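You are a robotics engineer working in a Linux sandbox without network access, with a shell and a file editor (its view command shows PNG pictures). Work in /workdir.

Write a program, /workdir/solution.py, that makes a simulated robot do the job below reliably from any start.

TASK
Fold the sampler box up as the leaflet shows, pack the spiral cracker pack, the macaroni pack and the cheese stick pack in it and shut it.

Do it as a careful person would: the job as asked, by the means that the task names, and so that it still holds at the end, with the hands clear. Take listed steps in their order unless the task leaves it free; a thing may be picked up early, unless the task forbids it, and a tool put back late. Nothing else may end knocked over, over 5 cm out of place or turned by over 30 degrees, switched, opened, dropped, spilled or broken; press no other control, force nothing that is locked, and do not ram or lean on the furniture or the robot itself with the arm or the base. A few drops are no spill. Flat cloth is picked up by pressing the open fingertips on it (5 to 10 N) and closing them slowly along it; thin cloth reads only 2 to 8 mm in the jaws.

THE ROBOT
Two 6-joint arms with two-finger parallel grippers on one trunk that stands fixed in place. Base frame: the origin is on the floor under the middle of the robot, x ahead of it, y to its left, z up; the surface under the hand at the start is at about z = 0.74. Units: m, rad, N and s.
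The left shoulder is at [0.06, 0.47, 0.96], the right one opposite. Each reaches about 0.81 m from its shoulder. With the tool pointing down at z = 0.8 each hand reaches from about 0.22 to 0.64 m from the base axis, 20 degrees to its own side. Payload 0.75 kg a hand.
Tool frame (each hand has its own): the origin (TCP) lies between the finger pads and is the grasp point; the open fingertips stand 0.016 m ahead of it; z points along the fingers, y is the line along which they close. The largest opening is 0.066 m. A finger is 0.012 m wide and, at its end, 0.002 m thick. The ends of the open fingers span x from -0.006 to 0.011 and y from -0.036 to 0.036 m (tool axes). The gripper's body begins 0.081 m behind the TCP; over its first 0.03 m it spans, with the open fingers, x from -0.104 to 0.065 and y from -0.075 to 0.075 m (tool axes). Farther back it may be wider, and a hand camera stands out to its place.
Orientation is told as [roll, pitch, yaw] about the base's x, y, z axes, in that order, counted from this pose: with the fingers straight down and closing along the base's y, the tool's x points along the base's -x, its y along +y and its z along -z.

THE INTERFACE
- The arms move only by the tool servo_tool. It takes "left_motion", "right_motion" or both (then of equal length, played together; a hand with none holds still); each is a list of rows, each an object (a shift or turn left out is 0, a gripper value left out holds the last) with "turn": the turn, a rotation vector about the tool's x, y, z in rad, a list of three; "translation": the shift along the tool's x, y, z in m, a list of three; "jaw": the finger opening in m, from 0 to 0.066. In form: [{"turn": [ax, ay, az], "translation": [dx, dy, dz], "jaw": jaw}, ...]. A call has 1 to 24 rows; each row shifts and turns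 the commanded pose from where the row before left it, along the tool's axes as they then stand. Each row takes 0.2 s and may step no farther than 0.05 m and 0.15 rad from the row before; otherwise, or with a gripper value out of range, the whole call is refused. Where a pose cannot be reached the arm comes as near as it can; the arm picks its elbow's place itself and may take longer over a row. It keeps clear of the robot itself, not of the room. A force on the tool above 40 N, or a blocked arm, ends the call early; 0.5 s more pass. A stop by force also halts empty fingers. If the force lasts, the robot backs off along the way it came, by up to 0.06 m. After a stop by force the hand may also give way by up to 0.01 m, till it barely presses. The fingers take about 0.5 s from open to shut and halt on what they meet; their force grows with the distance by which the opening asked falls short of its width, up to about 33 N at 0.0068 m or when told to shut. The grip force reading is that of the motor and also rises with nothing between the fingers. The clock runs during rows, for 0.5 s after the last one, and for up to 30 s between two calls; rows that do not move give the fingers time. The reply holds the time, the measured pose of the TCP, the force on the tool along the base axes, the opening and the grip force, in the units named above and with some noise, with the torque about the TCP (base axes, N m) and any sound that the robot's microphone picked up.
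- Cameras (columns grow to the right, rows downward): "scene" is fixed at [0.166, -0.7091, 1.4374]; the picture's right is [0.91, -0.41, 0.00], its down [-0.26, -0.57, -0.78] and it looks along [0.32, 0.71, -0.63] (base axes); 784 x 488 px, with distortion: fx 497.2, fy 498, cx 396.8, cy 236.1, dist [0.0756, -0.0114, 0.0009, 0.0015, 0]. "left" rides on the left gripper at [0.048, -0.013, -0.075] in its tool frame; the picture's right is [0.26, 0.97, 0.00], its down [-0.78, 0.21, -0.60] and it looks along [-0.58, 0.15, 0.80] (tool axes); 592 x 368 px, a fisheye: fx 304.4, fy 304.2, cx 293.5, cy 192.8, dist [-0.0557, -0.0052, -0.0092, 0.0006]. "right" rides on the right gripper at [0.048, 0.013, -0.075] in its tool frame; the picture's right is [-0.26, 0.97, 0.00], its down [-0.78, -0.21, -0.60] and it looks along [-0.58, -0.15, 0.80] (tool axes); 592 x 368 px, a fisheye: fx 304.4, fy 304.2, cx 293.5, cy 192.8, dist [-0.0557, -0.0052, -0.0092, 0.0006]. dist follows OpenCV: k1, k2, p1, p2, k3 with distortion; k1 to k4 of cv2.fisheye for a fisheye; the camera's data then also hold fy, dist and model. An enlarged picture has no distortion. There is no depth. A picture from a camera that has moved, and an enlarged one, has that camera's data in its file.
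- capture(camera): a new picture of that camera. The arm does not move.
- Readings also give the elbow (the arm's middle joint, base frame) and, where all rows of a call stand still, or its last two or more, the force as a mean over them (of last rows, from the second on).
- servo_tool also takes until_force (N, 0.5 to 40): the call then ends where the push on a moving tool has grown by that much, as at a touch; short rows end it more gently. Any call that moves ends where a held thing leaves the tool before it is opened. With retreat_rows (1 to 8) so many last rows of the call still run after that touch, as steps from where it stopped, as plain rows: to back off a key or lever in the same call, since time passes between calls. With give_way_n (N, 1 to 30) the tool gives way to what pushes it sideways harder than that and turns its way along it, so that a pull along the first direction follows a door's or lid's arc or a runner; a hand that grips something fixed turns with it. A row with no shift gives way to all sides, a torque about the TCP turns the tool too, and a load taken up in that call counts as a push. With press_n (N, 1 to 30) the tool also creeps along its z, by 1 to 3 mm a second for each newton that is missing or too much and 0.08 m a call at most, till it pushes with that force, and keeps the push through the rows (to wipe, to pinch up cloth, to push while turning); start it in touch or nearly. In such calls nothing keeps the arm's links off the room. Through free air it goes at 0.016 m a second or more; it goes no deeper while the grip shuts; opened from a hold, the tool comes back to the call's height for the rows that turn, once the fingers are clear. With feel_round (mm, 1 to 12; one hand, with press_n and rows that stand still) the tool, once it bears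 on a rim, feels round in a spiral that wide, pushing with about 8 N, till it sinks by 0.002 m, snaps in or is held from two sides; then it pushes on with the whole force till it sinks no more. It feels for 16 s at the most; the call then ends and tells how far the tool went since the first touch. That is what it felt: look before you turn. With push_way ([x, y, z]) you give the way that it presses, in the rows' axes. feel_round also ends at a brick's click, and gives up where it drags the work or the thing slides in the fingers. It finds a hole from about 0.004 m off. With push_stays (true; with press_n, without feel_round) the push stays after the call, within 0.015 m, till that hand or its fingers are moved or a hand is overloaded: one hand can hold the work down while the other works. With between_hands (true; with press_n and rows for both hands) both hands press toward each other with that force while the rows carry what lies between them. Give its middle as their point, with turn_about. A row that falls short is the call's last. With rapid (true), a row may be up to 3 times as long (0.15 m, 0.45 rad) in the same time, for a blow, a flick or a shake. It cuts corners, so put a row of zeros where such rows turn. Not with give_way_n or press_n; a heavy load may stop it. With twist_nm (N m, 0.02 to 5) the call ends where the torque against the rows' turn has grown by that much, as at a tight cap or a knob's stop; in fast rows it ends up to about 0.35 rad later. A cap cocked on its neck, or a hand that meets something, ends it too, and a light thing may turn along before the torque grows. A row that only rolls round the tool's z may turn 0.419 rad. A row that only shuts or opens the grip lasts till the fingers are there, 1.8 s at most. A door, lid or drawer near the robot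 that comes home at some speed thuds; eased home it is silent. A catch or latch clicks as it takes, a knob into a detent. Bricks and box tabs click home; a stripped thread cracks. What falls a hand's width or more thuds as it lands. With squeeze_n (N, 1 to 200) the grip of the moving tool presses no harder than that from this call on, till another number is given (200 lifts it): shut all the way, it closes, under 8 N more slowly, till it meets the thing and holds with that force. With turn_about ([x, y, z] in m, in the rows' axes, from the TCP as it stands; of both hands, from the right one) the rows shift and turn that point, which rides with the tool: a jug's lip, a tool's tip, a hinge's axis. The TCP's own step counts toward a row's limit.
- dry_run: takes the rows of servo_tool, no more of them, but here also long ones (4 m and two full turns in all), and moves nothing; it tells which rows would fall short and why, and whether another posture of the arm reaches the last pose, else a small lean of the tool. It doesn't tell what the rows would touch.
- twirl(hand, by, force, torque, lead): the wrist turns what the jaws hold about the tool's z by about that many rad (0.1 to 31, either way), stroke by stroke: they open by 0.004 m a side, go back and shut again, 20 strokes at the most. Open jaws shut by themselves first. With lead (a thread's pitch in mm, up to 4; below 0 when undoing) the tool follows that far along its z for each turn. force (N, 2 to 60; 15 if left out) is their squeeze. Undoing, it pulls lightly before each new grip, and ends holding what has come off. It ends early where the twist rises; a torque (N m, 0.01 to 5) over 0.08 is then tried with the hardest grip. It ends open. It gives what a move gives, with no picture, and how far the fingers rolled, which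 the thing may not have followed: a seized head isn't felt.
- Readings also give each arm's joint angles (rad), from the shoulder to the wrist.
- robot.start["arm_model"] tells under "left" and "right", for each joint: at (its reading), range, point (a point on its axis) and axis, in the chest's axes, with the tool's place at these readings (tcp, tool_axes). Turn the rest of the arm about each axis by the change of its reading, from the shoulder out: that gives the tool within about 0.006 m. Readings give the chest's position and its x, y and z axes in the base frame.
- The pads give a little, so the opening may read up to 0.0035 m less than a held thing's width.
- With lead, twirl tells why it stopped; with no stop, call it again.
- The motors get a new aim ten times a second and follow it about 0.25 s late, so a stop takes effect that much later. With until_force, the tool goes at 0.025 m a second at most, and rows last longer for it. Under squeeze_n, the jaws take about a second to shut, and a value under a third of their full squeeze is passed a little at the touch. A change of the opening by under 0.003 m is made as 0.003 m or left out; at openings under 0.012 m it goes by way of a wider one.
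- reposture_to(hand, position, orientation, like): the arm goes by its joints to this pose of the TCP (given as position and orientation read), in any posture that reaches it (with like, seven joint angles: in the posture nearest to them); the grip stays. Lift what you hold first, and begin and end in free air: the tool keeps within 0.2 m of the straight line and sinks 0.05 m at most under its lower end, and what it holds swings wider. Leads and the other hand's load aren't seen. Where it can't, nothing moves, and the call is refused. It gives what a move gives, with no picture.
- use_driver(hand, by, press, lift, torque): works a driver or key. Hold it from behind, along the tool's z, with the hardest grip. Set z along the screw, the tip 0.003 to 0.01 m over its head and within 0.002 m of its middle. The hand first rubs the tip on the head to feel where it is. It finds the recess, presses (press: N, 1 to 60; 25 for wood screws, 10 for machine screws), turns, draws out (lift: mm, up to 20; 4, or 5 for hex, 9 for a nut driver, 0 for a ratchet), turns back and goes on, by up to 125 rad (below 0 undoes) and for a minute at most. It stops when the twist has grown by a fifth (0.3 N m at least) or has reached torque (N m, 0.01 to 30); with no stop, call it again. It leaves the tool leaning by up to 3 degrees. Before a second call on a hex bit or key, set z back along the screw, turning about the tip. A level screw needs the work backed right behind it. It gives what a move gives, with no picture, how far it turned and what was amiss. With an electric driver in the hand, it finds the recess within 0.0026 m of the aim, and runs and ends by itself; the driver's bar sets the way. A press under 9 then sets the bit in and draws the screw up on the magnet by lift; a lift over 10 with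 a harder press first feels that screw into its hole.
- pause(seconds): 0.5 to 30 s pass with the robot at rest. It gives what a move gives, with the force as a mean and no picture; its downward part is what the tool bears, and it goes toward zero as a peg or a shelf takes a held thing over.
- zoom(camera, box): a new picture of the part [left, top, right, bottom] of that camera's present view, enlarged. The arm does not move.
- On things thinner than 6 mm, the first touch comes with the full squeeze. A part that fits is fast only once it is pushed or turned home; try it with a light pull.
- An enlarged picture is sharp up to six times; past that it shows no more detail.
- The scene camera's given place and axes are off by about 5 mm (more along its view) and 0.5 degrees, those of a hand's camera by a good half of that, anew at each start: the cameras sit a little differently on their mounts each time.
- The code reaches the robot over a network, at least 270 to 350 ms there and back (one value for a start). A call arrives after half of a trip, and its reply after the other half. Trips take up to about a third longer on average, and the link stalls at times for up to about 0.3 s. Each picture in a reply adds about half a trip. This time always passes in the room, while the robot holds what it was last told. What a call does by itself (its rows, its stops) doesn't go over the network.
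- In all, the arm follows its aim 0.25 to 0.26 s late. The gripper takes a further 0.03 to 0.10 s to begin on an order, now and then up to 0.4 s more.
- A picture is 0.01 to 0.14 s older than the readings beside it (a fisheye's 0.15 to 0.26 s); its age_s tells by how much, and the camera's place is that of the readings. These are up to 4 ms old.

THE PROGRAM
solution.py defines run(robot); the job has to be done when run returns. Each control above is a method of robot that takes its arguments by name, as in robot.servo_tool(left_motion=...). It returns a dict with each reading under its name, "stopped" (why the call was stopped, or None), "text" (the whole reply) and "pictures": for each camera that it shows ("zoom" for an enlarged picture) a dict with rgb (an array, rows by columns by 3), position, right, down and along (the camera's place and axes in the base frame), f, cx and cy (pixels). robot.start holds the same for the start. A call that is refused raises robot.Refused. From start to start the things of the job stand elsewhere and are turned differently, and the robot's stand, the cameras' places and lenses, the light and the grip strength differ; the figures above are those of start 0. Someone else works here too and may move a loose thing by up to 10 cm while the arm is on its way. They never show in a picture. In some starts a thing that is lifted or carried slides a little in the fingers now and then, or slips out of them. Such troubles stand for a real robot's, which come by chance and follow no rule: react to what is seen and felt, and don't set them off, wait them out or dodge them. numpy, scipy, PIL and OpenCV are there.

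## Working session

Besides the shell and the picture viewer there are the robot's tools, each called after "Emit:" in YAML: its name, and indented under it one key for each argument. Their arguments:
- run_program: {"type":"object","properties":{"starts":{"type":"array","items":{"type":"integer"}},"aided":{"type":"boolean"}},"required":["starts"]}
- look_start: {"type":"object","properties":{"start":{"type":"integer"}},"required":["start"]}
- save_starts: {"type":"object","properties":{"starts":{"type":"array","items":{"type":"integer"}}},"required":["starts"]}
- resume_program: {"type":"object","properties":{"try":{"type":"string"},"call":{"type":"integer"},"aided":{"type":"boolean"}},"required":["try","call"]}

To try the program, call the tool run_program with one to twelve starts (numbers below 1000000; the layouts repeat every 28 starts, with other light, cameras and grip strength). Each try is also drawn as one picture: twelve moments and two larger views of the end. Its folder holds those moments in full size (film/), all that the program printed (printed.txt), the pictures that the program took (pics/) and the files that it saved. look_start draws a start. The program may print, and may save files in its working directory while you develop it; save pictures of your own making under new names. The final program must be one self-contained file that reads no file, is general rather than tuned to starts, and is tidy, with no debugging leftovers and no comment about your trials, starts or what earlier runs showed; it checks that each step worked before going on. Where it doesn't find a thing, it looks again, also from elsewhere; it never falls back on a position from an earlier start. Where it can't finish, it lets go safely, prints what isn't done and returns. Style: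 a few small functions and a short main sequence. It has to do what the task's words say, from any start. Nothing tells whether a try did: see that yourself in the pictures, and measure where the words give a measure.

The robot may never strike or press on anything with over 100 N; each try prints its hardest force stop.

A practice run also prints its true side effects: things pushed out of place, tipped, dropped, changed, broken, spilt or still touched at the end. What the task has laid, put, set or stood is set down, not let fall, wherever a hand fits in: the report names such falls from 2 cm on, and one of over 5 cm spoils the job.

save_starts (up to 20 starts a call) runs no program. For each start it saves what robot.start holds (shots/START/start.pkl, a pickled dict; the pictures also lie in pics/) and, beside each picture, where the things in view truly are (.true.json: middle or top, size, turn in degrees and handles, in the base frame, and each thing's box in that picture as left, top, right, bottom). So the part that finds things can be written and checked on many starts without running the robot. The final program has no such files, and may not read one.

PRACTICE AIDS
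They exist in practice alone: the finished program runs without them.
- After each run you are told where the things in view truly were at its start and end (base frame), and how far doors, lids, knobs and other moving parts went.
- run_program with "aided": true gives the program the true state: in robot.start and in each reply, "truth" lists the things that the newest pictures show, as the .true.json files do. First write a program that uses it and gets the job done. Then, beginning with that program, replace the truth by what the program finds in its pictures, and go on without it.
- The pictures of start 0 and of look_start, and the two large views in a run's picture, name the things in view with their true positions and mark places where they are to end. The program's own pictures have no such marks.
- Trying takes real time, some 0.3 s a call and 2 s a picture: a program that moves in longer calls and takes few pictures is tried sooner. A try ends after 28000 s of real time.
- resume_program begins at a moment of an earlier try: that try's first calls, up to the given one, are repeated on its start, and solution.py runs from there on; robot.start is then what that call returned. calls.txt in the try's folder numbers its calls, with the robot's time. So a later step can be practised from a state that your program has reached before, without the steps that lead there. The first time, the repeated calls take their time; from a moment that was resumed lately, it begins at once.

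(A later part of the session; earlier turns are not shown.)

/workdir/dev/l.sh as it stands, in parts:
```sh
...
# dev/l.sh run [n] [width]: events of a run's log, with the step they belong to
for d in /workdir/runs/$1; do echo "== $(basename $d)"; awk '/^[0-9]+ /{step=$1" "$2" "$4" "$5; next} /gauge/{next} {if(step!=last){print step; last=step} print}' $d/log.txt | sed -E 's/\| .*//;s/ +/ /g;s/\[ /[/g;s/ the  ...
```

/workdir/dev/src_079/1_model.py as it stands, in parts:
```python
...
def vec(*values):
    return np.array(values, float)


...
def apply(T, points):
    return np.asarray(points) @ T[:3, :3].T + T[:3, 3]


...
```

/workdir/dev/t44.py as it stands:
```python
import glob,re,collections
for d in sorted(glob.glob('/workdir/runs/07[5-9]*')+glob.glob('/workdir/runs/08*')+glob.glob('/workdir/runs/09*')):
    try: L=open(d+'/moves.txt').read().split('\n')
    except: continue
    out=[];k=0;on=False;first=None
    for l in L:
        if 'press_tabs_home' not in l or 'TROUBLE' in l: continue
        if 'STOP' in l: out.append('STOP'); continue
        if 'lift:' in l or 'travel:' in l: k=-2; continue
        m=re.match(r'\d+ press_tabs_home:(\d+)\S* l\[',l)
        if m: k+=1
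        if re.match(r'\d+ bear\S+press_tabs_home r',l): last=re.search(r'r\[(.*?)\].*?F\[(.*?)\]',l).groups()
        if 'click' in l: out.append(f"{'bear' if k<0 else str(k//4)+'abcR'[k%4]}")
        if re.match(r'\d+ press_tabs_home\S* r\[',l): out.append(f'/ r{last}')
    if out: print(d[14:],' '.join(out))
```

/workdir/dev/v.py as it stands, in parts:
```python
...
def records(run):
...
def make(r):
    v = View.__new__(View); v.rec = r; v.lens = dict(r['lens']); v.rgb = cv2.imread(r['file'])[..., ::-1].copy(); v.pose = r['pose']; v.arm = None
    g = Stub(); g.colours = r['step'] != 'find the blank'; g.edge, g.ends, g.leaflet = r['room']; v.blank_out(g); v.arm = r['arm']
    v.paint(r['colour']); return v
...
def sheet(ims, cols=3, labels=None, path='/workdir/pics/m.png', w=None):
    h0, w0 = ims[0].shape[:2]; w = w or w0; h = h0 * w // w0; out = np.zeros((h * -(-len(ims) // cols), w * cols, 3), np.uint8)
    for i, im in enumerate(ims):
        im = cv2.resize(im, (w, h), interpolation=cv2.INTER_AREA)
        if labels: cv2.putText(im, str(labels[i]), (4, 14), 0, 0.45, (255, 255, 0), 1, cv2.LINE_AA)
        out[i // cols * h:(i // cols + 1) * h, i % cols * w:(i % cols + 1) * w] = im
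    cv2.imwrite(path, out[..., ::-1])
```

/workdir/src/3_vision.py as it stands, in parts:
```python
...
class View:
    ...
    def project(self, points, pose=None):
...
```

```bash
cd /workdir && grep "TROUBLE\|FAIL\|MOVED\|  ! " runs/084_*/log.txt | cut -c1-260 | sed 's#runs/084_start##; s#/log.txt##' ; python3 dev/t44.py | tail -12
```

```text
232:  MOVED 541 spiral cracker pack tuck_flap:1647<shut_lid<traced [0.449 0.027 0.757] [0.448 0.012 0.757] 0 seen at 540
233:  MOVED 430 spiral cracker pack pick_up:1249<put_in<traced [0.551 0.375 0.754] [0.584 0.425 0.754] 3 seen at 429
233:  MOVED 431 spiral cracker pack settle:395<pick_up<put_in [0.584 0.425 0.754] [0.604 0.456 0.754] 0 seen at 430
234:  TROUBLE 339 stopped in row 2 (right hand): the force on the tool passed its limit at 41 N (the readings are from after the stop); the commanded pose is now the measured one pinch:1155<break_in:1173<stand_up:1182<fold_back_and_flap:1
234:  TROUBLE 503 the spiral cracker pack slipped out of the fingers carry:1271<put_in:1379 | F=91 Ff=90 Nf=90 Fb=94 front=90 top=93 inner=86 Fw=97 Nw=97 flap=56
234:  TROUBLE 535 the spiral cracker pack cannot be found find_pack:989<put_in:1369 | Nf=90 front=90 top=93 inner=86 Fw=97 Nw=97 flap=56
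234:  TROUBLE 567 the spiral cracker pack cannot be found find_pack:989<put_in:1369 | Nf=90 front=90 top=93 inner=86 Fw=97 Nw=97 flap=56
234:  TROUBLE 599 the spiral cracker pack cannot be found find_pack:989<put_in:1369 | Nf=90 front=90 top=93 inner=86 Fw=97 Nw=97 flap=56
234:  TROUBLE 631 the spiral cracker pack cannot be found find_pack:989<put_in:1369 | Nf=90 front=90 top=93 inner=86 Fw=97 Nw=97 flap=56
234:  TROUBLE 663 the spiral cracker pack cannot be found find_pack:989<put_in:1369 | Nf=90 front=90 top=93 inner=86 Fw=97 Nw=97 flap=56
236:  MOVED 508 spiral cracker pack travel:384<pick_up<put_in [0.578 0.425 0.754] [0.623 0.337 0.754] -1 seen at 507
237:  TROUBLE 518 the macaroni pack slipped out of the fingers carry:1271<put_in:1379 | F=91 N=91 Ff=90 Nf=90 Fb=94 Nb=93 front=90 top=93 inner=86 Nw=97 flap=56
237:  MOVED 604 sampler box tuck_flap:1647<shut_lid<traced [0.417 0.041 0.741] [0.415 0.026 0.741] 0 seen at 603
237:  MOVED 604 spiral cracker pack tuck_flap:1647<shut_lid<traced [0.467 0.034 0.757] [0.465 0.019 0.757] 0 seen at 603
237:  MOVED 604 macaroni pack tuck_flap:1647<shut_lid<traced [0.369 0.03  0.757] [0.367 0.015 0.757] 0 seen at 603
238:  MOVED 569 sampler box tuck_flap:1647<shut_lid<traced [0.413 0.042 0.741] [0.413 0.026 0.741] 0 seen at 568
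238:  MOVED 569 spiral cracker pack tuck_flap:1647<shut_lid<traced [0.469 0.038 0.757] [0.468 0.022 0.757] -1 seen at 568
239:  TROUBLE 81 the spiral cracker pack cannot be found find_pack:989<find_packs:1395 | 
239:  TROUBLE 389 stopped in row 3 (right hand): the force on the tool passed its limit at 40 N (the readings are from after the stop); the commanded pose is now the measured one press_tabs_home:1482<roll_inner_wall:1520<lock_front:1535 |
239:  TROUBLE 668 the flap does not go in tuck_flap:1650<shut_lid:1658 | F=91 N=91 Nf=90 front=89 top=93 inner=86 back=91 lid=74 Fw=97 Nw=97 flap=95
239:  MOVED 695 sampler box tuck_flap:1647<shut_lid<traced [0.419 0.028 0.741] [0.418 0.011 0.741] 358 seen at 694
239:  MOVED 695 spiral cracker pack tuck_flap:1647<shut_lid<traced [0.474 0.022 0.757] [0.473 0.003 0.757] -2 seen at 694
239:  MOVED 695 macaroni pack tuck_flap:1647<shut_lid<traced [0.371 0.021 0.757] [0.37  0.005 0.757] -2 seen at 694
239:  MOVED 695 cheese stick pack tuck_flap:1647<shut_lid<traced [0.42  0.022 0.757] [0.419 0.004 0.757] 358 seen at 694
239:  TROUBLE 697 the flap does not go in tuck_flap:1650<shut_lid:1658 | F=91 N=91 Nf=90 front=89 top=92 inner=87 back=88 lid=76 Fw=96 Nw=96 flap=83
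239:  MOVED 723 sampler box tuck_flap:1647<shut_lid<traced [0.428 0.012 0.741] [ 0.427 -0.013  0.741] 0 seen at 722
239:  MOVED 723 spiral cracker pack tuck_flap:1647<shut_lid<traced [0.484 0.007 0.757] [ 0.483 -0.019  0.757] 0 seen at 722
239:  MOVED 723 macaroni pack tuck_flap:1647<shut_lid<traced [0.38  0.007 0.757] [ 0.379 -0.018  0.757] -1 seen at 722
239:  MOVED 723 cheese stick pack tuck_flap:1647<shut_lid<traced [0.429 0.006 0.757] [ 0.428 -0.019  0.757] -1 seen at 722
239:  TROUBLE 735 the lid stands open by 82 degrees shut_lid:1669 | F=91 N=91 Nf=90 Nb=90 front=90 top=92 inner=87 lid=56 Fw=96 Nw=95 flap=16
239:  MOVED 748 sampler box lower_lid:1630<shut_lid<traced [ 0.426 -0.016  0.741] [ 0.441 -0.009  0.758] -357 seen at 747
239:  MOVED 748 spiral cracker pack lower_lid:1630<shut_lid<traced [ 0.482 -0.021  0.757] [ 0.497 -0.008  0.774] 3 seen at 747
239:  MOVED 748 macaroni pack lower_lid:1630<shut_lid<traced [ 0.378 -0.021  0.757] [ 0.393 -0.013  0.774] 3 seen at 747
239:  MOVED 748 cheese stick pack lower_lid:1630<shut_lid<traced [ 0.427 -0.022  0.757] [ 0.442 -0.011  0.774] -357 seen at 747
239:  MOVED 749 sampler box lower_lid:1633<shut_lid<traced [ 0.441 -0.009  0.758] [0.438 0.041 0.741] -1 seen at 748
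239:  MOVED 749 spiral cracker pack lower_lid:1633<shut_lid<traced [ 0.497 -0.008  0.774] [0.498 0.036 0.757] -3 seen at 748
239:  MOVED 749 macaroni pack lower_lid:1633<shut_lid<traced [ 0.393 -0.013  0.774] [0.392 0.041 0.757] 2 seen at 748
239:  MOVED 749 cheese stick pack lower_lid:1633<shut_lid<traced [ 0.442 -0.011  0.774] [0.442 0.023 0.757] -1 seen at 748
239:  MOVED 750 sampler box lower_lid:1634<shut_lid<traced [0.438 0.041 0.741] [0.445 0.081 0.741] 356 seen at 749
239:  MOVED 750 spiral cracker pack lower_lid:1634<shut_lid<traced [0.498 0.036 0.757] [0.505 0.068 0.757] -4 seen at 749
239:  MOVED 750 macaroni pack lower_lid:1634<shut_lid<traced [0.392 0.041 0.757] [0.4   0.083 0.757] -5 seen at 749
239:  MOVED 750 cheese stick pack lower_lid:1634<shut_lid<traced [0.442 0.023 0.757] [0.447 0.061 0.757] 356 seen at 749
239:  MOVED 757 sampler box tuck_flap:1647<shut_lid<traced [0.445 0.086 0.741] [0.445 0.127 0.741] -4 seen at 756
239:  MOVED 757 spiral cracker pack tuck_flap:1647<shut_lid<traced [0.505 0.073 0.757] [0.504 0.107 0.757] -3 seen at 756
239:  MOVED 757 macaroni pack tuck_flap:1647<shut_lid<traced [0.4   0.088 0.757] [0.399 0.128 0.757] -3 seen at 756
239:  MOVED 757 cheese stick pack tuck_flap:1647<shut_lid<traced [0.447 0.066 0.757] [0.446 0.103 0.757] -3 seen at 756
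239:  MOVED 758 spiral cracker pack tuck_flap:1647<shut_lid<traced [0.504 0.107 0.757] [0.506 0.122 0.76 ] 3 seen at 757
239:  fit 772 inspect:888<shut_lid FAIL m37 w0.52 m59 w0.24 err [   0.4 -160.4    4.1] back=89?/24 lid=92?/33 Nw=96/87 flap=88?/17
239:  MOVED 773 spiral cracker pack travel:384<look<inspect [0.498 0.133 0.757] [0.488 0.121 0.757] -5 seen at 772
239:  TROUBLE 774 the lid stands open by 104 degrees shut_lid:1669 | F=92 N=92 Nf=90 Fb=94 Nb=94 top=92 back=33 lid=41 Fw=96 Nw=86 flap=17
239:  fit 781 locate:903<hold FAIL m14 w0.02 err [ 7.3  1.  -5.8] back=65/33 Nw=96/86 flap=84?/-
239:  fit 783 inspect:888<locate FAIL m74 w0.33 m74 w0.33 err [-1.   0.6 -5.9] lid=8/41 Nw=96/86 flap=84?/-
239:  fit 785 inspect:888<locate FAIL m116 w0.24 m117 w0.24 err [-0.5  0.3 -6. ] lid=8/41 Nw=96/86 flap=84?/17
239:  TROUBLE 788 the box has moved locate:906<hold:1037<steady_box:1580<lower_lid:1623<shut_lid:1657 | F=92 N=92 Nf=90 Fb=94 Nb=94 front=90 top=92 inner=87 back=33 Fw=96 Nw=86
239:  MOVED 801 sampler box lower_lid:1630<shut_lid<traced [0.428 0.141 0.741] [0.43  0.147 0.769] 0 seen at 800
239:  MOVED 801 spiral cracker pack lower_lid:1630<shut_lid<traced [0.488 0.121 0.757] [0.498 0.159 0.777] 3 seen at 800
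239:  MOVED 801 macaroni pack lower_lid:1630<shut_lid<traced [0.383 0.146 0.757] [0.386 0.157 0.785] 0 seen at 800
239:  MOVED 801 cheese stick pack lower_lid:1630<shut_lid<traced [0.429 0.119 0.757] [0.432 0.131 0.792] 0 seen at 800
239:  MOVED 803 macaroni pack lower_lid:1634<shut_lid<traced [0.387 0.156 0.784] [0.39  0.186 0.784] -3 seen at 802
239:  MOVED 803 cheese stick pack lower_lid:1634<shut_lid<traced [0.433 0.13  0.79 ] [0.441 0.176 0.784] 0 seen at 802
239:  TROUBLE 803 the wings do not go into the box lower_lid:1635<shut_lid:1657 | F=92 N=89 Nf=90 front=89 top=88 inner=92 back=61 lid=59 Fw=96 Nw=79 flap=17
240:  MOVED 81 spiral cracker pack pick_up:1249<set_aside<clear_way [0.519 0.247 0.754] [0.539 0.316 0.754] 12 seen at 80
240:  MOVED 82 spiral cracker pack settle:395<pick_up<set_aside [0.539 0.316 0.754] [0.545 0.34  0.754] 0 seen at 81
240:  TROUBLE 544 the cheese stick pack slipped out of the fingers carry:1271<put_in:1379 | Nf=90 Fb=94 front=90 top=93 inner=86 Fw=97 Nw=97 flap=56
243:  TROUBLE 285 the fingers do not hold the double wall roll_inner_wall:1519<lock_front:1535 | F=92 Ff=90 Nf=89 Fb=94 Nb=93 front=52 top=12 inner=78
084_start232 0b / r('-53 73 56', '-0 -3 30')
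084_start233 1b / r('-55 73 53', '-1 -3 31')
084_start234 0b / r('-56 76 55', '1 3 36')
084_start235 0b / r('-55 76 56', '-2 -6 37')
084_start236 5b / r('-54 73 55', '1 1 30')
084_start237 2b / r('-53 73 57', '-3 -2 33')
084_start238 2a / r('-56 74 57', '-0 -2 33')
084_start239 STOP 0b / r('-55 75 56', '-3 -5 34')
084_start240 0b / r('-55 74 56', '-3 -6 34')
084_start241 0b / r('-55 75 55', '0 1 31')
084_start242 2b / r('-56 74 55', '-2 -4 34')
084_start243 0b / r('-53 74 55', '-3 -6 32')
```

View /workdir/runs/084_start239/film.png

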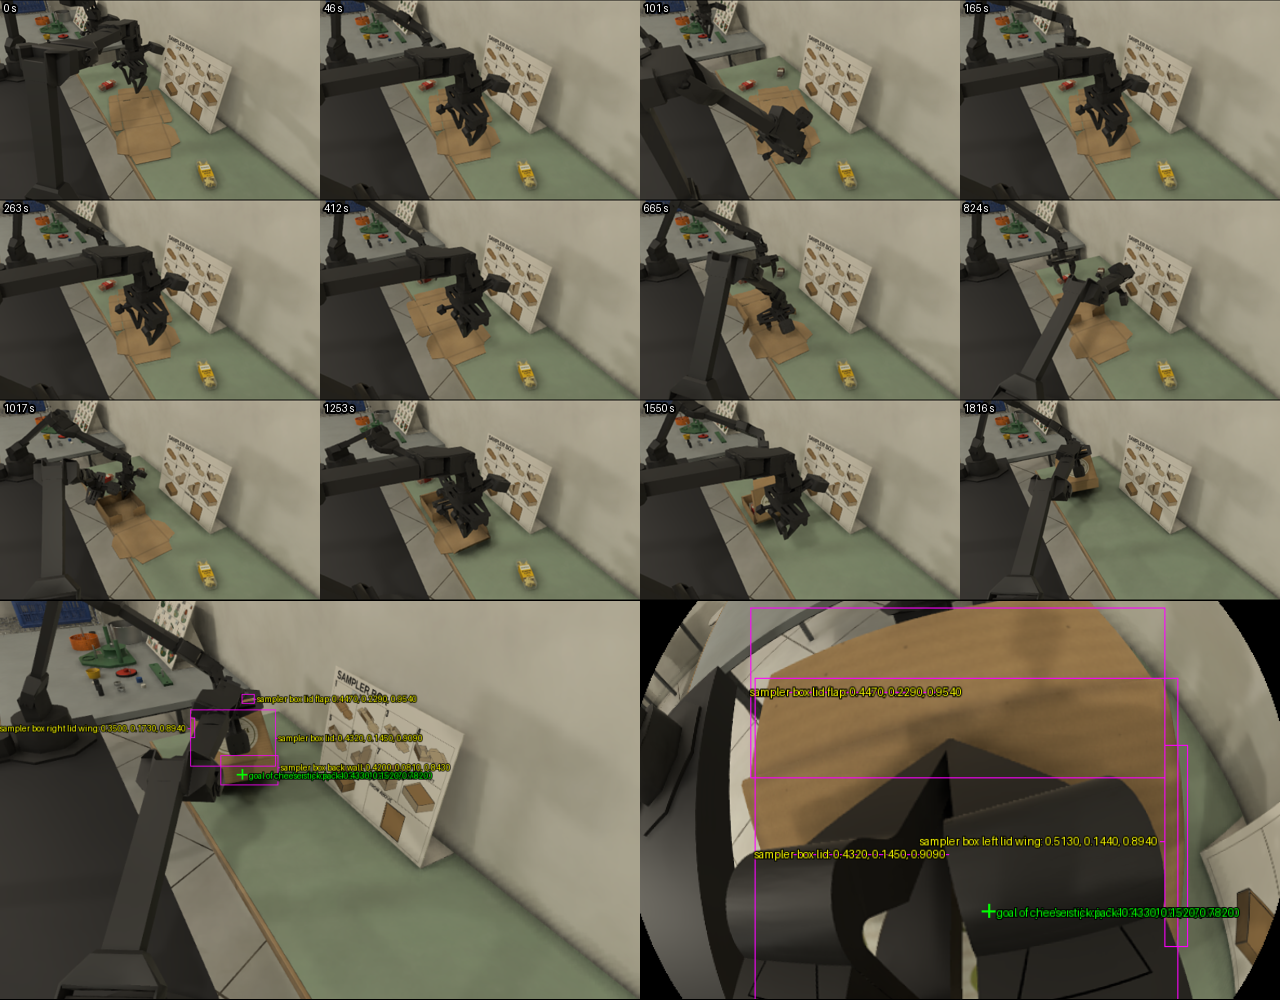

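```bash
cd /workdir && awk '$1>=655 && $1<=735' runs/084_start239/moves.txt | grep -v "in box\|^  pack\|MOVED" | grep "lower_lid\|tuck_flap\|shut_lid\|TROUBLE" | grep -v "travel\|settle\|bear\|hold\|lift" | sed 's/F=9. N=9. //; s/[FN][fb]=9. //g; s/front=.. top=.. inner=.. //; s/<shut_lid//; s/Fw=9. Nw=9. //' | cut -c1-200
```

```text
655 lower_lid:1629 r[-4 -264 18] e[-4 3 2] F[-3 -2 4] w0.0 g0 | back=16 flap=56 (415,41,0.1) 
656 lower_lid:1630 r[3 5 137] e[3 -2 4] F[-5 -6 2] w0.0 g0 | back=91 lid=45 flap=56 (415,41,-0.2) 
657 lower_lid:1633 l[0 105 64] e[0 -3 0] F[1 1 -3] w66.0 g0 | F=91 back=91 lid=46 flap=56 (415,41,-0.2) 
658 lower_lid:1634 r[2 30 97] e[2 -1 4] F[-4 -6 2] w0.0 g0 | back=91 lid=68 flap=56 (415,41,-0.2) 
663 tuck_flap:1647 l[4 84 67] e[4 1 2] F[-4 5 0] w65.8 g0 r[-1 24 101] e[-1 -2 -4] F[6 6 -1] w0.0 g0 | back=85 lid=71 flap=81 (415,41,0.3) 
664 tuck_flap:1647 l[4 70 63] e[4 4 -2] F[-5 7 -2] w66.0 g0 r[-0 24 103] e[-0 -2 -2] F[4 2 0] w0.0 g0 | back=85 lid=71 flap=102 (415,41,0.3) 
665 tuck_flap:1647 l[4 68 64] e[4 2 -0] F[-3 4 -1] w9.5 g0 r[2 28 102] e[2 -1 4] F[-5 -8 4] w0.0 g0 | back=88 lid=69 flap=108 (416,39,0.1) 
666 tuck_flap:1647 l[1 64 63] e[1 -2 1] F[6 -3 -2] w66.0 g0 r[1 31 91] e[1 -1 1] F[-4 -7 2] w0.0 g0 | back=86 lid=78 flap=90 (415,25,-0.0) 
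667 tuck_flap:1647 l[1 65 63] e[1 -3 2] F[5 -3 -3] w10.0 g0 r[2 36 91] e[2 2 10] F[-5 -9 7] w0.0 g0 | back=89 lid=75 flap=94 (416,26,0.0) 
668 tuck_flap:1647 l[-1 70 62] e[-1 -4 2] F[5 -3 -3] w66.0 g0 r[4 41 91] e[4 5 18] F[-5 -8 10] w0.0 g0 | back=91 lid=74 flap=95 (417,30,-1.0) 
682 lower_lid:1629 r[-6 -168 149] e[-6 2 2] F[-4 -2 1] w0.0 g26 | back=50 lid=43 flap=61 (418,31,-0.7) 
683 lower_lid:1630 r[2 7 139] e[2 0 6] F[-3 -5 3] w0.0 g26 | back=79 lid=59 flap=61 (425,35,1.0) 
684 lower_lid:1633 l[0 105 64] e[0 -3 -0] F[-1 1 -4] w66.0 g0 | back=80 lid=59 flap=61 (425,35,1.0) 
685 lower_lid:1634 r[-0 33 97] e[-0 2 3] F[-4 -6 1] w0.0 g26 | back=86 lid=74 flap=61 (425,35,1.0) 
692 tuck_flap:1647 l[3 83 68] e[3 -0 3] F[-4 5 1] w66.0 g0 r[0 25 102] e[0 -1 -3] F[5 6 -2] w0.0 g26 | back=85 lid=72 flap=85 (423,31,0.3) 
693 tuck_flap:1647 l[4 69 67] e[4 3 2] F[-5 7 -0] w66.0 g0 r[1 24 104] e[1 -2 -2] F[4 4 0] w0.0 g26 | back=85 lid=71 flap=101 (423,30,-0.5) 
694 tuck_flap:1647 l[5 69 65] e[5 3 1] F[-4 6 -2] w10.6 g0 r[2 29 102] e[2 0 4] F[-6 -8 4] w0.0 g26 | back=87 lid=71 flap=104 (421,29,1.0) 
695 tuck_flap:1647 l[2 63 64] e[2 -3 2] F[5 -3 -2] w66.0 g0 r[1 31 93] e[1 -1 3] F[-5 -7 2] w0.0 g26 | back=86 lid=78 flap=84 (420,12,-1.0) 
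696 tuck_flap:1647 l[1 64 63] e[1 -4 2] F[5 -3 -1] w10.0 g0 r[4 36 93] e[4 1 12] F[-6 -9 7] w0.0 g26 | back=88 lid=76 flap=85 (422,13,-0.8) 
697 tuck_flap:1647 l[-0 68 63] e[-0 -6 3] F[6 -4 -2] w65.5 g0 r[6 39 92] e[6 3 19] F[-5 -7 11] w0.0 g25 | back=88 lid=76 flap=83 (424,16,-1.2) 
711 lower_lid:1629 r[-3 -124 167] e[-3 1 1] F[-5 -3 0] w0.0 g26 | back=50 lid=46 flap=61 (423,16,-0.9) 
712 lower_lid:1630 r[4 7 140] e[4 0 7] F[-5 -7 4] w0.0 g25 | back=79 lid=59 flap=61 (429,18,0.1) 
713 lower_lid:1633 l[2 108 62] e[2 0 -2] F[-1 1 -2] w66.0 g0 | back=80 lid=59 flap=61 (429,18,0.1) 
714 lower_lid:1634 r[0 32 96] e[0 1 3] F[-5 -5 2] w0.0 g26 | back=86 lid=74 flap=61 (429,18,0.1) 
720 tuck_flap:1647 l[2 81 69] e[2 -2 4] F[-5 6 1] w66.0 g0 r[0 24 102] e[0 -2 -3] F[5 6 -2] w0.0 g26 | back=85 lid=72 flap=85 (428,14,-1.0) 
721 tuck_flap:1647 l[1 67 65] e[1 1 0] F[-6 8 -1] w66.0 g0 r[2 22 103] e[2 -4 -2] F[4 3 -1] w0.0 g26 | back=85 lid=71 flap=102 (429,13,-1.2) 
722 tuck_flap:1647 l[3 65 66] e[3 -1 2] F[-3 4 0] w9.5 g0 r[4 28 103] e[4 -1 5] F[-3 -7 2] w0.0 g26 | back=86 lid=72 flap=108 (430,13,-0.4) 
723 tuck_flap:1647 l[-1 61 63] e[-1 -5 1] F[5 -5 -3] w66.0 g0 r[2 32 93] e[2 -0 3] F[-5 -5 2] w0.0 g25 | back=86 lid=79 flap=71 (429,-12,-1.1) 
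724 tuck_flap:1647 l[-3 62 62] e[-3 -6 1] F[6 -5 -3] w9.6 g0 r[1 35 84] e[1 0 3] F[-5 -6 2] w0.0 g26 | back=87 lid=81 flap=62 (428,-14,-1.0) 
725 tuck_flap:1647 l[-2 67 64] e[-2 -7 4] F[5 -4 -3] w65.8 g0 r[2 37 77] e[2 1 3] F[-5 -5 2] w0.0 g26 | back=89 lid=83 flap=61 (428,-14,-1.0) 
726 tuck_flap:1651 l[-0 113 101] e[-0 -2 1] F[5 -3 -3] w65.8 g0 | back=89 lid=83 flap=61 (428,-14,-1.0) 
727 shut_lid:1662<traced r[2 41 63] e[2 3 6] F[-5 -6 5] w0.0 g26 | back=90 lid=86 flap=34 (429,-13,-0.9) 
```

```bash
cd /workdir && for s in 232 233 235 236; do echo $s; grep "tuck_flap" runs/084_start$s/moves.txt | grep -v "MOVED\|settle" | sed 's/F=9. N=9. //; s/[FN][fb]=9. //g; s/front=.. top=.. inner=.. //; s/<shut_lid//; s/Fw=9. Nw=9. //' | cut -c1-200; done
```

```text
232
537 tuck_flap:1647 l[0 84 62] e[0 1 -3] F[-5 7 1] w65.8 g0 r[1 24 103] e[1 -2 -2] F[4 3 -0] w0.0 g0 | lid=67 flap=87 (400,38,-1.5) 
538 tuck_flap:1647 l[-0 70 60] e[-0 4 -5] F[-5 8 -0] w65.8 g0 r[2 23 104] e[2 -3 -1] F[2 0 1] w0.0 g0 | lid=66 flap=108 (401,38,-1.1) 
539 tuck_flap:1647 l[1 65 61] e[1 -1 -3] F[-1 3 0] w9.9 g0 r[4 27 100] e[4 -3 3] F[-3 -7 4] w0.0 g0 | lid=68 flap=116 (403,37,-1.8) 
540 tuck_flap:1647 l[-0 65 59] e[-0 -1 -3] F[5 -4 -2] w66.1 g0 r[3 32 90] e[3 -0 1] F[-4 -8 2] w0.0 g0 | lid=77 flap=115 (403,36,-0.9) 
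541 tuck_flap:1647 l[-2 63 60] e[-2 -5 -1] F[5 -4 -2] w10.1 g0 r[1 34 82] e[1 -0 -0] F[-4 -7 4] w0.0 g0 | lid=82 flap=92 (402,22,-1.0) 
542 tuck_flap:1647 l[-1 69 59] e[-1 -5 -1] F[5 -4 -3] w65.8 g0 r[1 37 74] e[1 0 -0] F[-4 -6 2] w0.0 g0 | lid=85 flap=92 (402,22,-1.6) 
543 tuck_flap:1651 l[-1 115 96] e[-1 -0 -4] F[4 -2 -3] w65.8 g0 | lid=85 flap=92 (402,22,-1.6) 
233
538 tuck_flap:1647 l[0 84 65] e[0 1 -0] F[-4 6 2] w66.0 g0 r[-2 24 102] e[-2 -2 -3] F[5 5 -1] w0.0 g13 | back=86 lid=70 flap=84 (398,35,-0.7) 
539 tuck_flap:1647 l[1 70 62] e[1 4 -3] F[-4 7 -1] w66.0 g0 r[-1 24 105] e[-1 -2 -1] F[5 3 1] w0.0 g13 | back=86 lid=69 flap=102 (399,35,-1.1) 
540 tuck_flap:1647 l[-2 67 61] e[-2 1 -3] F[-4 5 -2] w10.6 g0 r[5 28 102] e[5 -2 4] F[-4 -8 4] w0.0 g13 | back=89 lid=68 flap=109 (405,33,-1.2) 
541 tuck_flap:1647 l[-2 68 56] e[-2 2 -6] F[4 -3 -6] w66.0 g0 r[4 31 94] e[4 -1 4] F[-2 -6 3] w0.0 g13 | back=90 lid=70 flap=110 (406,32,-1.1) 
542 tuck_flap:1647 l[-2 66 61] e[-2 -2 -0] F[5 -3 -3] w9.4 g0 r[2 33 83] e[2 -2 1] F[-4 -6 3] w0.0 g13 | back=86 lid=81 flap=92 (405,23,-1.7) 
543 tuck_flap:1647 l[-3 70 61] e[-3 -4 1] F[4 -4 -2] w65.5 g0 r[2 36 75] e[2 -1 1] F[-5 -6 3] w0.0 g13 | back=87 lid=84 flap=92 (406,23,-1.5) 
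544 tuck_flap:1651 l[-1 115 99] e[-1 0 -1] F[4 -2 -2] w65.5 g0 | back=87 lid=84 flap=92 (406,23,-1.5) 
235
635 tuck_flap:1647 l[2 85 63] e[2 2 -2] F[-5 6 -1] w66.0 g0 r[-0 25 104] e[-0 -1 -1] F[5 4 -0] w0.5 g0 | lid=66 flap=88 (400,36,-2.1) 
636 tuck_flap:1647 l[2 71 62] e[2 5 -3] F[-4 6 -1] w66.0 g0 r[0 25 108] e[0 -0 3] F[3 3 1] w0.4 g0 | lid=64 flap=109 (400,36,-2.3) 
637 tuck_flap:1647 l[-0 66 62] e[-0 -0 -2] F[-2 5 -0] w10.3 g0 r[3 28 102] e[3 -1 4] F[-3 -7 4] w0.5 g1 | lid=66 flap=119 (403,37,-3.4) 
638 tuck_flap:1647 l[-0 67 58] e[-0 1 -4] F[5 -2 -3] w66.0 g0 r[2 31 92] e[2 -2 2] F[-4 -9 4] w0.4 g0 | lid=72 flap=117 (402,35,-2.0) 
639 tuck_flap:1647 l[-1 68 58] e[-1 -0 -3] F[4 -2 -3] w9.1 g0 r[0 34 83] e[0 -1 1] F[-6 -8 3] w0.4 g0 | lid=80 flap=111 (401,32,-2.1) 
640 tuck_flap:1647 l[-1 69 60] e[-1 -5 -0] F[5 -4 -2] w66.0 g0 r[-1 37 74] e[-1 0 0] F[-4 -5 3] w0.4 g0 | lid=85 flap=92 (400,22,-2.4) 
641 tuck_flap:1651 l[1 116 100] e[1 1 -0] F[4 -3 -2] w66.0 g0 | lid=85 flap=92 (400,22,-2.4) 
236
637 tuck_flap:1647 l[2 85 65] e[2 2 -0] F[-6 7 -1] w65.9 g0 r[2 24 104] e[2 -2 -1] F[5 3 -0] w0.0 g26 | lid=68 flap=86 (402,39,-2.1) 
638 tuck_flap:1647 l[1 70 62] e[1 4 -3] F[-4 8 -2] w65.9 g0 r[1 24 107] e[1 -2 2] F[4 2 2] w0.0 g26 | lid=66 flap=109 (402,39,-2.2) 
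639 tuck_flap:1647 l[1 67 61] e[1 1 -3] F[-2 4 -1] w10.1 g0 r[2 28 102] e[2 -1 4] F[-4 -8 4] w0.0 g26 | lid=67 flap=118 (402,39,-2.1) 
640 tuck_flap:1647 l[-0 66 59] e[-0 -0 -3] F[4 -2 -4] w65.9 g0 r[2 30 93] e[2 -2 4] F[-3 -8 4] w0.0 g26 | lid=72 flap=118 (402,37,-2.6) 
641 tuck_flap:1647 l[0 66 60] e[0 -2 -1] F[5 -3 -2] w9.4 g0 r[-2 34 82] e[-2 -0 -0] F[-4 -7 2] w0.0 g26 | lid=82 flap=101 (400,26,-2.2) 
642 tuck_flap:1647 l[0 68 62] e[0 -6 2] F[5 -4 -3] w65.9 g0 r[-1 37 75] e[-1 0 1] F[-4 -6 2] w0.0 g26 | lid=84 flap=92 (400,22,-2.2) 
643 tuck_flap:1651 l[-1 113 101] e[-1 -2 1] F[5 -4 -2] w65.9 g0 | lid=84 flap=92 (400,22,-2.2) 
```

```bash
cd /workdir && awk '$1>=490 && $1<=512 || $2>=490 && $2<=512' runs/084_start234/moves.txt | cut -c1-170 | sed 's/F=9. N=9. //; s/[FN][fb]=9. //g; s/front=.. top=.. inner=.. //; s/Fw=9. Nw=9. //'; ls runs/084_start234/pics | sed -n '95,130p' | tr '\n' ' '; cat dev/v.py | head -50
```

```text
490 lift:1002<look l[3 -123 97] e[3 3 2] F[-0 -1 -2] w44.1 g0 | top=93 inner=86 flap=56 (411,44,0.5) 
491 travel:384<look l[175 304 180] e[-0 1 3] F[8 -1 -0] w65.7 g0 | F=91 flap=56 (411,44,0.5) 
  pack 492 spiral find_pack:983 err [-0.1 -0.4  0. ] 2.0 0.66
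493 travel:384<pick_up l[210 300 86] e[-0 0 4] F[-10 2 0] w65.7 g0 | F=91 flap=56 (411,44,0.5) 
  pack 494 spiral still_there:1228 err [ 1.9 -0.7  0. ] 0.5 0.68
495 pick_up:1249<put_in l[209 301 38] e[-4 1 -2] F[-9 1 1] w65.7 g0 | F=91 flap=56 (411,44,0.5) 
496 settle:395<pick_up l[213 299 38] e[1 -0 -2] F[-6 2 -1] w65.7 g0 | F=91 flap=56 (411,44,0.5) 
497 settle:395<pick_up l[214 299 43] e[1 -1 3] F[6 -1 -3] w65.7 g0 | F=91 flap=56 (411,44,0.5) 
498 settle:395<pick_up l[213 300 39] e[1 -0 -1] F[12 -3 -2] w65.7 g0 | F=91 flap=56 (411,44,0.5) 
  pack 499 spiral still_there:1228 err [ 1.3 -0.6  0. ] 0.5 0.71
500 pick_up:1252<put_in l[212 299 16] e[0 -1 4] F[-2 0 2] w65.7 g0 | F=91 flap=56 (411,44,0.5) 
501 close_on:1044<pick_up l[213 299 16] e[1 -1 4] F[-1 0 3] w37.2 g14 | F=91 flap=56 (411,44,0.5) 
  STOP 502 carry:1270<put_in stopped in row 3 (left hand): the held thing left the tool; the commanded pose is now the measured one
503 carry:1270<put_in l[210 299 83] e[-1 -1 -4] F[13 -3 -1] w0.4 g0 r[-119 -464 257] e[-3 -1 -3] F[-2 -2 -2] w66.1 g0 | F=91 Fw
503 carry:1270<put_in l[210 299 83] e[-1 -1 -4] F[13 -3 -1] w0.4 g0 | F=91 flap=56 (411,44,0.5) 
  TROUBLE 503 the spiral cracker pack slipped out of the fingers carry:1271<put_in:1379 | F=91 flap=56
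504 withdraw:1677<<module> l[208 300 77] e[-3 1 -6] F[5 -1 1] w20.1 g0 | F=91 flap=56 (411,44,0.5) 
505 withdraw:1678<<module> l[210 299 117] e[-0 0 -6] F[0 0 -3] w20.1 g0 | F=91 flap=56 (411,44,0.5) 
506 travel:384<park l[-110 380 261] e[-0 3 1] F[4 -2 2] w20.1 g0 | flap=56 (411,44,0.5) 
507 travel:384<look l[-1 -10 141] e[-2 -1 -5] F[-6 4 -0] w66.1 g0 | Fw=97 (411,44,0.5) 
  fit 508 inspect:888<<module> 0.8 m94 w0.00 m94 w0.00 err [0.3 1.4 0.1] 
509 travel:384<look l[176 301 175] e[-3 1 -2] F[6 -0 -2] w66.1 g0 | flap=56 (411,44,0.5) 
511 travel:384<look l[101 304 177] e[-1 -2 -1] F[6 0 -1] w66.1 g0 | flap=56 (411,44,0.5) 
  pack 512 macaro find_pack:983 err [1.2 1.1 0. ] -1.5 0.63
216_left.json 216_left.png 225_left.json 225_left.png 232_right.json 232_right.png 238_left.json 238_left.png 242_right.json 242_right.png 246_left.json 246_left.png 257_left.json 257_left.png 260_left.json 260_left.png 270_left.json 270_left.png 274_left.json 274_left.png 281_right.json 281_right.png 292_right.json 292_right.png 295_right.json 295_right.png 305_right.json 305_right.png 309_right.json 309_right.png 315_left.json 315_left.png 325_left.json 325_left.png 332_left.json 332_left.png """offline views: load(run) -> list of View objects with .rec"""
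import glob, pickle, os, numpy as np, cv2
import sys as _s; _s.path.insert(0,'/workdir/dev'); import devsrc; src = devsrc.text()
exec(compile(src, 'src', 'exec'), globals())
np.set_printoptions(precision=2, suppress=True, linewidth=200)
SHORT = {'far side':'F','near side':'N','far front ear':'Ff','near front ear':'Nf','far back ear':'Fb','near back ear':'Nb','front wall':'front','wall top':'top','inner wall':'inner','back wall':'back','lid':'lid','far wing':'Fw','near wing':'Nw','flap':'flap'}
class Stub: pass
def records(run):
    d = sorted(glob.glob(f'/workdir/runs/{run}*'))[0]; R = pickle.load(open(d + '/views.pkl', 'rb'))
    fs = sorted((f for f in glob.glob(d + '/pics/*.png')), key=lambda f: int(os.path.basename(f).split('_')[0]))
    first = int(os.path.basename(fs[0]).split('_')[0]); fs = [f for f in fs if int(os.path.basename(f).split('_')[0]) != first or not os.path.basename(f).startswith('000')]
    fs = fs[len(fs) - len(R):]
    for i, (r, f) in enumerate(zip(R, fs)):
        assert (r['arm'] or 'scene') in f, (run, i, f)
        r['file'], r['run'], r['i'] = f, os.path.basename(d), i
    known = {}
    for r in R:
        now = {n: r['truth'][n]['now'] for n in SHORT if n in r['truth']}
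        r['t_now'] = now; r['t_angles'] = {**r['angles'], **now}
    return R
def make(r):
    v = View.__new__(View); v.rec = r; v.lens = dict(r['lens']); v.rgb = cv2.imread(r['file'])[..., ::-1].copy(); v.pose = r['pose']; v.arm = None
    g = Stub(); g.colours = r['step'] != 'find the blank'; g.edge, g.ends, g.leaflet = r['room']; v.blank_out(g); v.arm = r['arm']
    v.paint(r['colour']); return v
def rig_for(r):
    g = Stub(); g.place = r['place'].copy(); g.angles = dict(r['angles']); g.doubts = dict(r.get('doubts', {})); g.packs = dict(r['packs']); g.edge, g.ends, g.leaflet = r['room']; return g
def t_pack(r, name):
    t = r['truth'].get(name)
    return None if t is None or r['gauge'] is None else r['gauge'] @ lying((*t['centre'][:2], radians(t['yaw'])), t['foot_top_z'][0] - TABLE)
def draw(v, place=None, angles=None, colour=(0, 0, 255), im=None, k=1):
    im = cv2.resize(v.rgb, None, fx=k, fy=k, interpolation=cv2.INTER_CUBIC) if im is None else im
    if place is not None:
        for name in PANELS:
            p = (v.project(apply(panel_pose(place, angles, name), RIMS[name][0] + 1.5 * Z)) + 0.5) * k - 0.5
            cv2.polylines(im, [np.round(p * 16).astype(np.int32)], True, colour, 1, cv2.LINE_AA, 4)
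    return im
def sheet(ims, cols=3, labels=None, path='/workdir/pics/m.png', w=None):
    h0, w0 = ims[0].shape[:2]; w = w or w0; h = h0 * w // w0; out = np.zeros((h * -(-len(ims) // cols), w * cols, 3), np.uint8)
    for i, im in enumerate(ims):
        im = cv2.resize(im, (w, h), interpolation=cv2.INTER_AREA)
        if labels: cv2.putText(im, str(labels[i]), (4, 14), 0, 0.45, (255, 255, 0), 1, cv2.LINE_AA)
        out[i // cols * h:(i // cols + 1) * h, i % cols * w:(i % cols + 1) * w] = im
    cv2.imwrite(path, out[..., ::-1])
```

```bash
cd /workdir && cat > dev/t46.py <<'E'
import sys; sys.path.insert(0,'/workdir/dev')
from v import *
R=records('084_start234'); ims=[];labs=[]
for r in R:
    if 488<r['n']<540 and r['arm']=='left' and 'spiral cracker pack' in r['truth']:
        v=make(r); t=r['truth']['spiral cracker pack']; c=apply(r['gauge'],vec(*t['centre'])); p=v.project(c).astype(int)
        im=cv2.copyMakeBorder(cv2.imread(r['file'])[...,::-1].copy(),100,100,100,100,0)[p[1]+20:p[1]+180,p[0]+20:p[0]+180]
        if im.shape[:2]==(160,160): ims.append(cv2.resize(im,None,fx=2,fy=2,interpolation=cv2.INTER_CUBIC)); labs.append(f"{r['n']} {r['who'][:12]}")
        print(r['n'], {k:t[k] for k in t if k not in('box','name')})
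sheet(ims[:8],4,labs)
E
python3 dev/t46.py | cut -c1-250 | head
```

```text
492 {'centre': [0.624, 0.341, 0.754], 'size': [0.038, 0.105, 0.028], 'yaw': -168.0, 'tilt': 0, 'foot_top_z': [0.74, 0.768]}
494 {'centre': [0.624, 0.341, 0.754], 'size': [0.038, 0.105, 0.028], 'yaw': -168.0, 'tilt': 0, 'foot_top_z': [0.74, 0.768]}
499 {'centre': [0.624, 0.341, 0.754], 'size': [0.038, 0.105, 0.028], 'yaw': -168.0, 'tilt': 0, 'foot_top_z': [0.74, 0.768]}
508 {'centre': [0.596, 0.334, 0.759], 'size': [0.038, 0.105, 0.028], 'yaw': 103.0, 'tilt': 90, 'foot_top_z': [0.74, 0.778]}
510 {'centre': [0.596, 0.334, 0.759], 'size': [0.038, 0.105, 0.028], 'yaw': 103.0, 'tilt': 90, 'foot_top_z': [0.74, 0.778]}
512 {'centre': [0.596, 0.334, 0.759], 'size': [0.038, 0.105, 0.028], 'yaw': 103.0, 'tilt': 90, 'foot_top_z': [0.74, 0.778]}
514 {'centre': [0.596, 0.334, 0.759], 'size': [0.038, 0.105, 0.028], 'yaw': 103.0, 'tilt': 90, 'foot_top_z': [0.74, 0.778]}
516 {'centre': [0.596, 0.334, 0.759], 'size': [0.038, 0.105, 0.028], 'yaw': 103.0, 'tilt': 90, 'foot_top_z': [0.74, 0.778]}
518 {'centre': [0.596, 0.334, 0.759], 'size': [0.038, 0.105, 0.028], 'yaw': 103.0, 'tilt': 90, 'foot_top_z': [0.74, 0.778]}
520 {'centre': [0.596, 0.334, 0.759], 'size': [0.038, 0.105, 0.028], 'yaw': 103.0, 'tilt': 90, 'foot_top_z': [0.74, 0.778]}
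```

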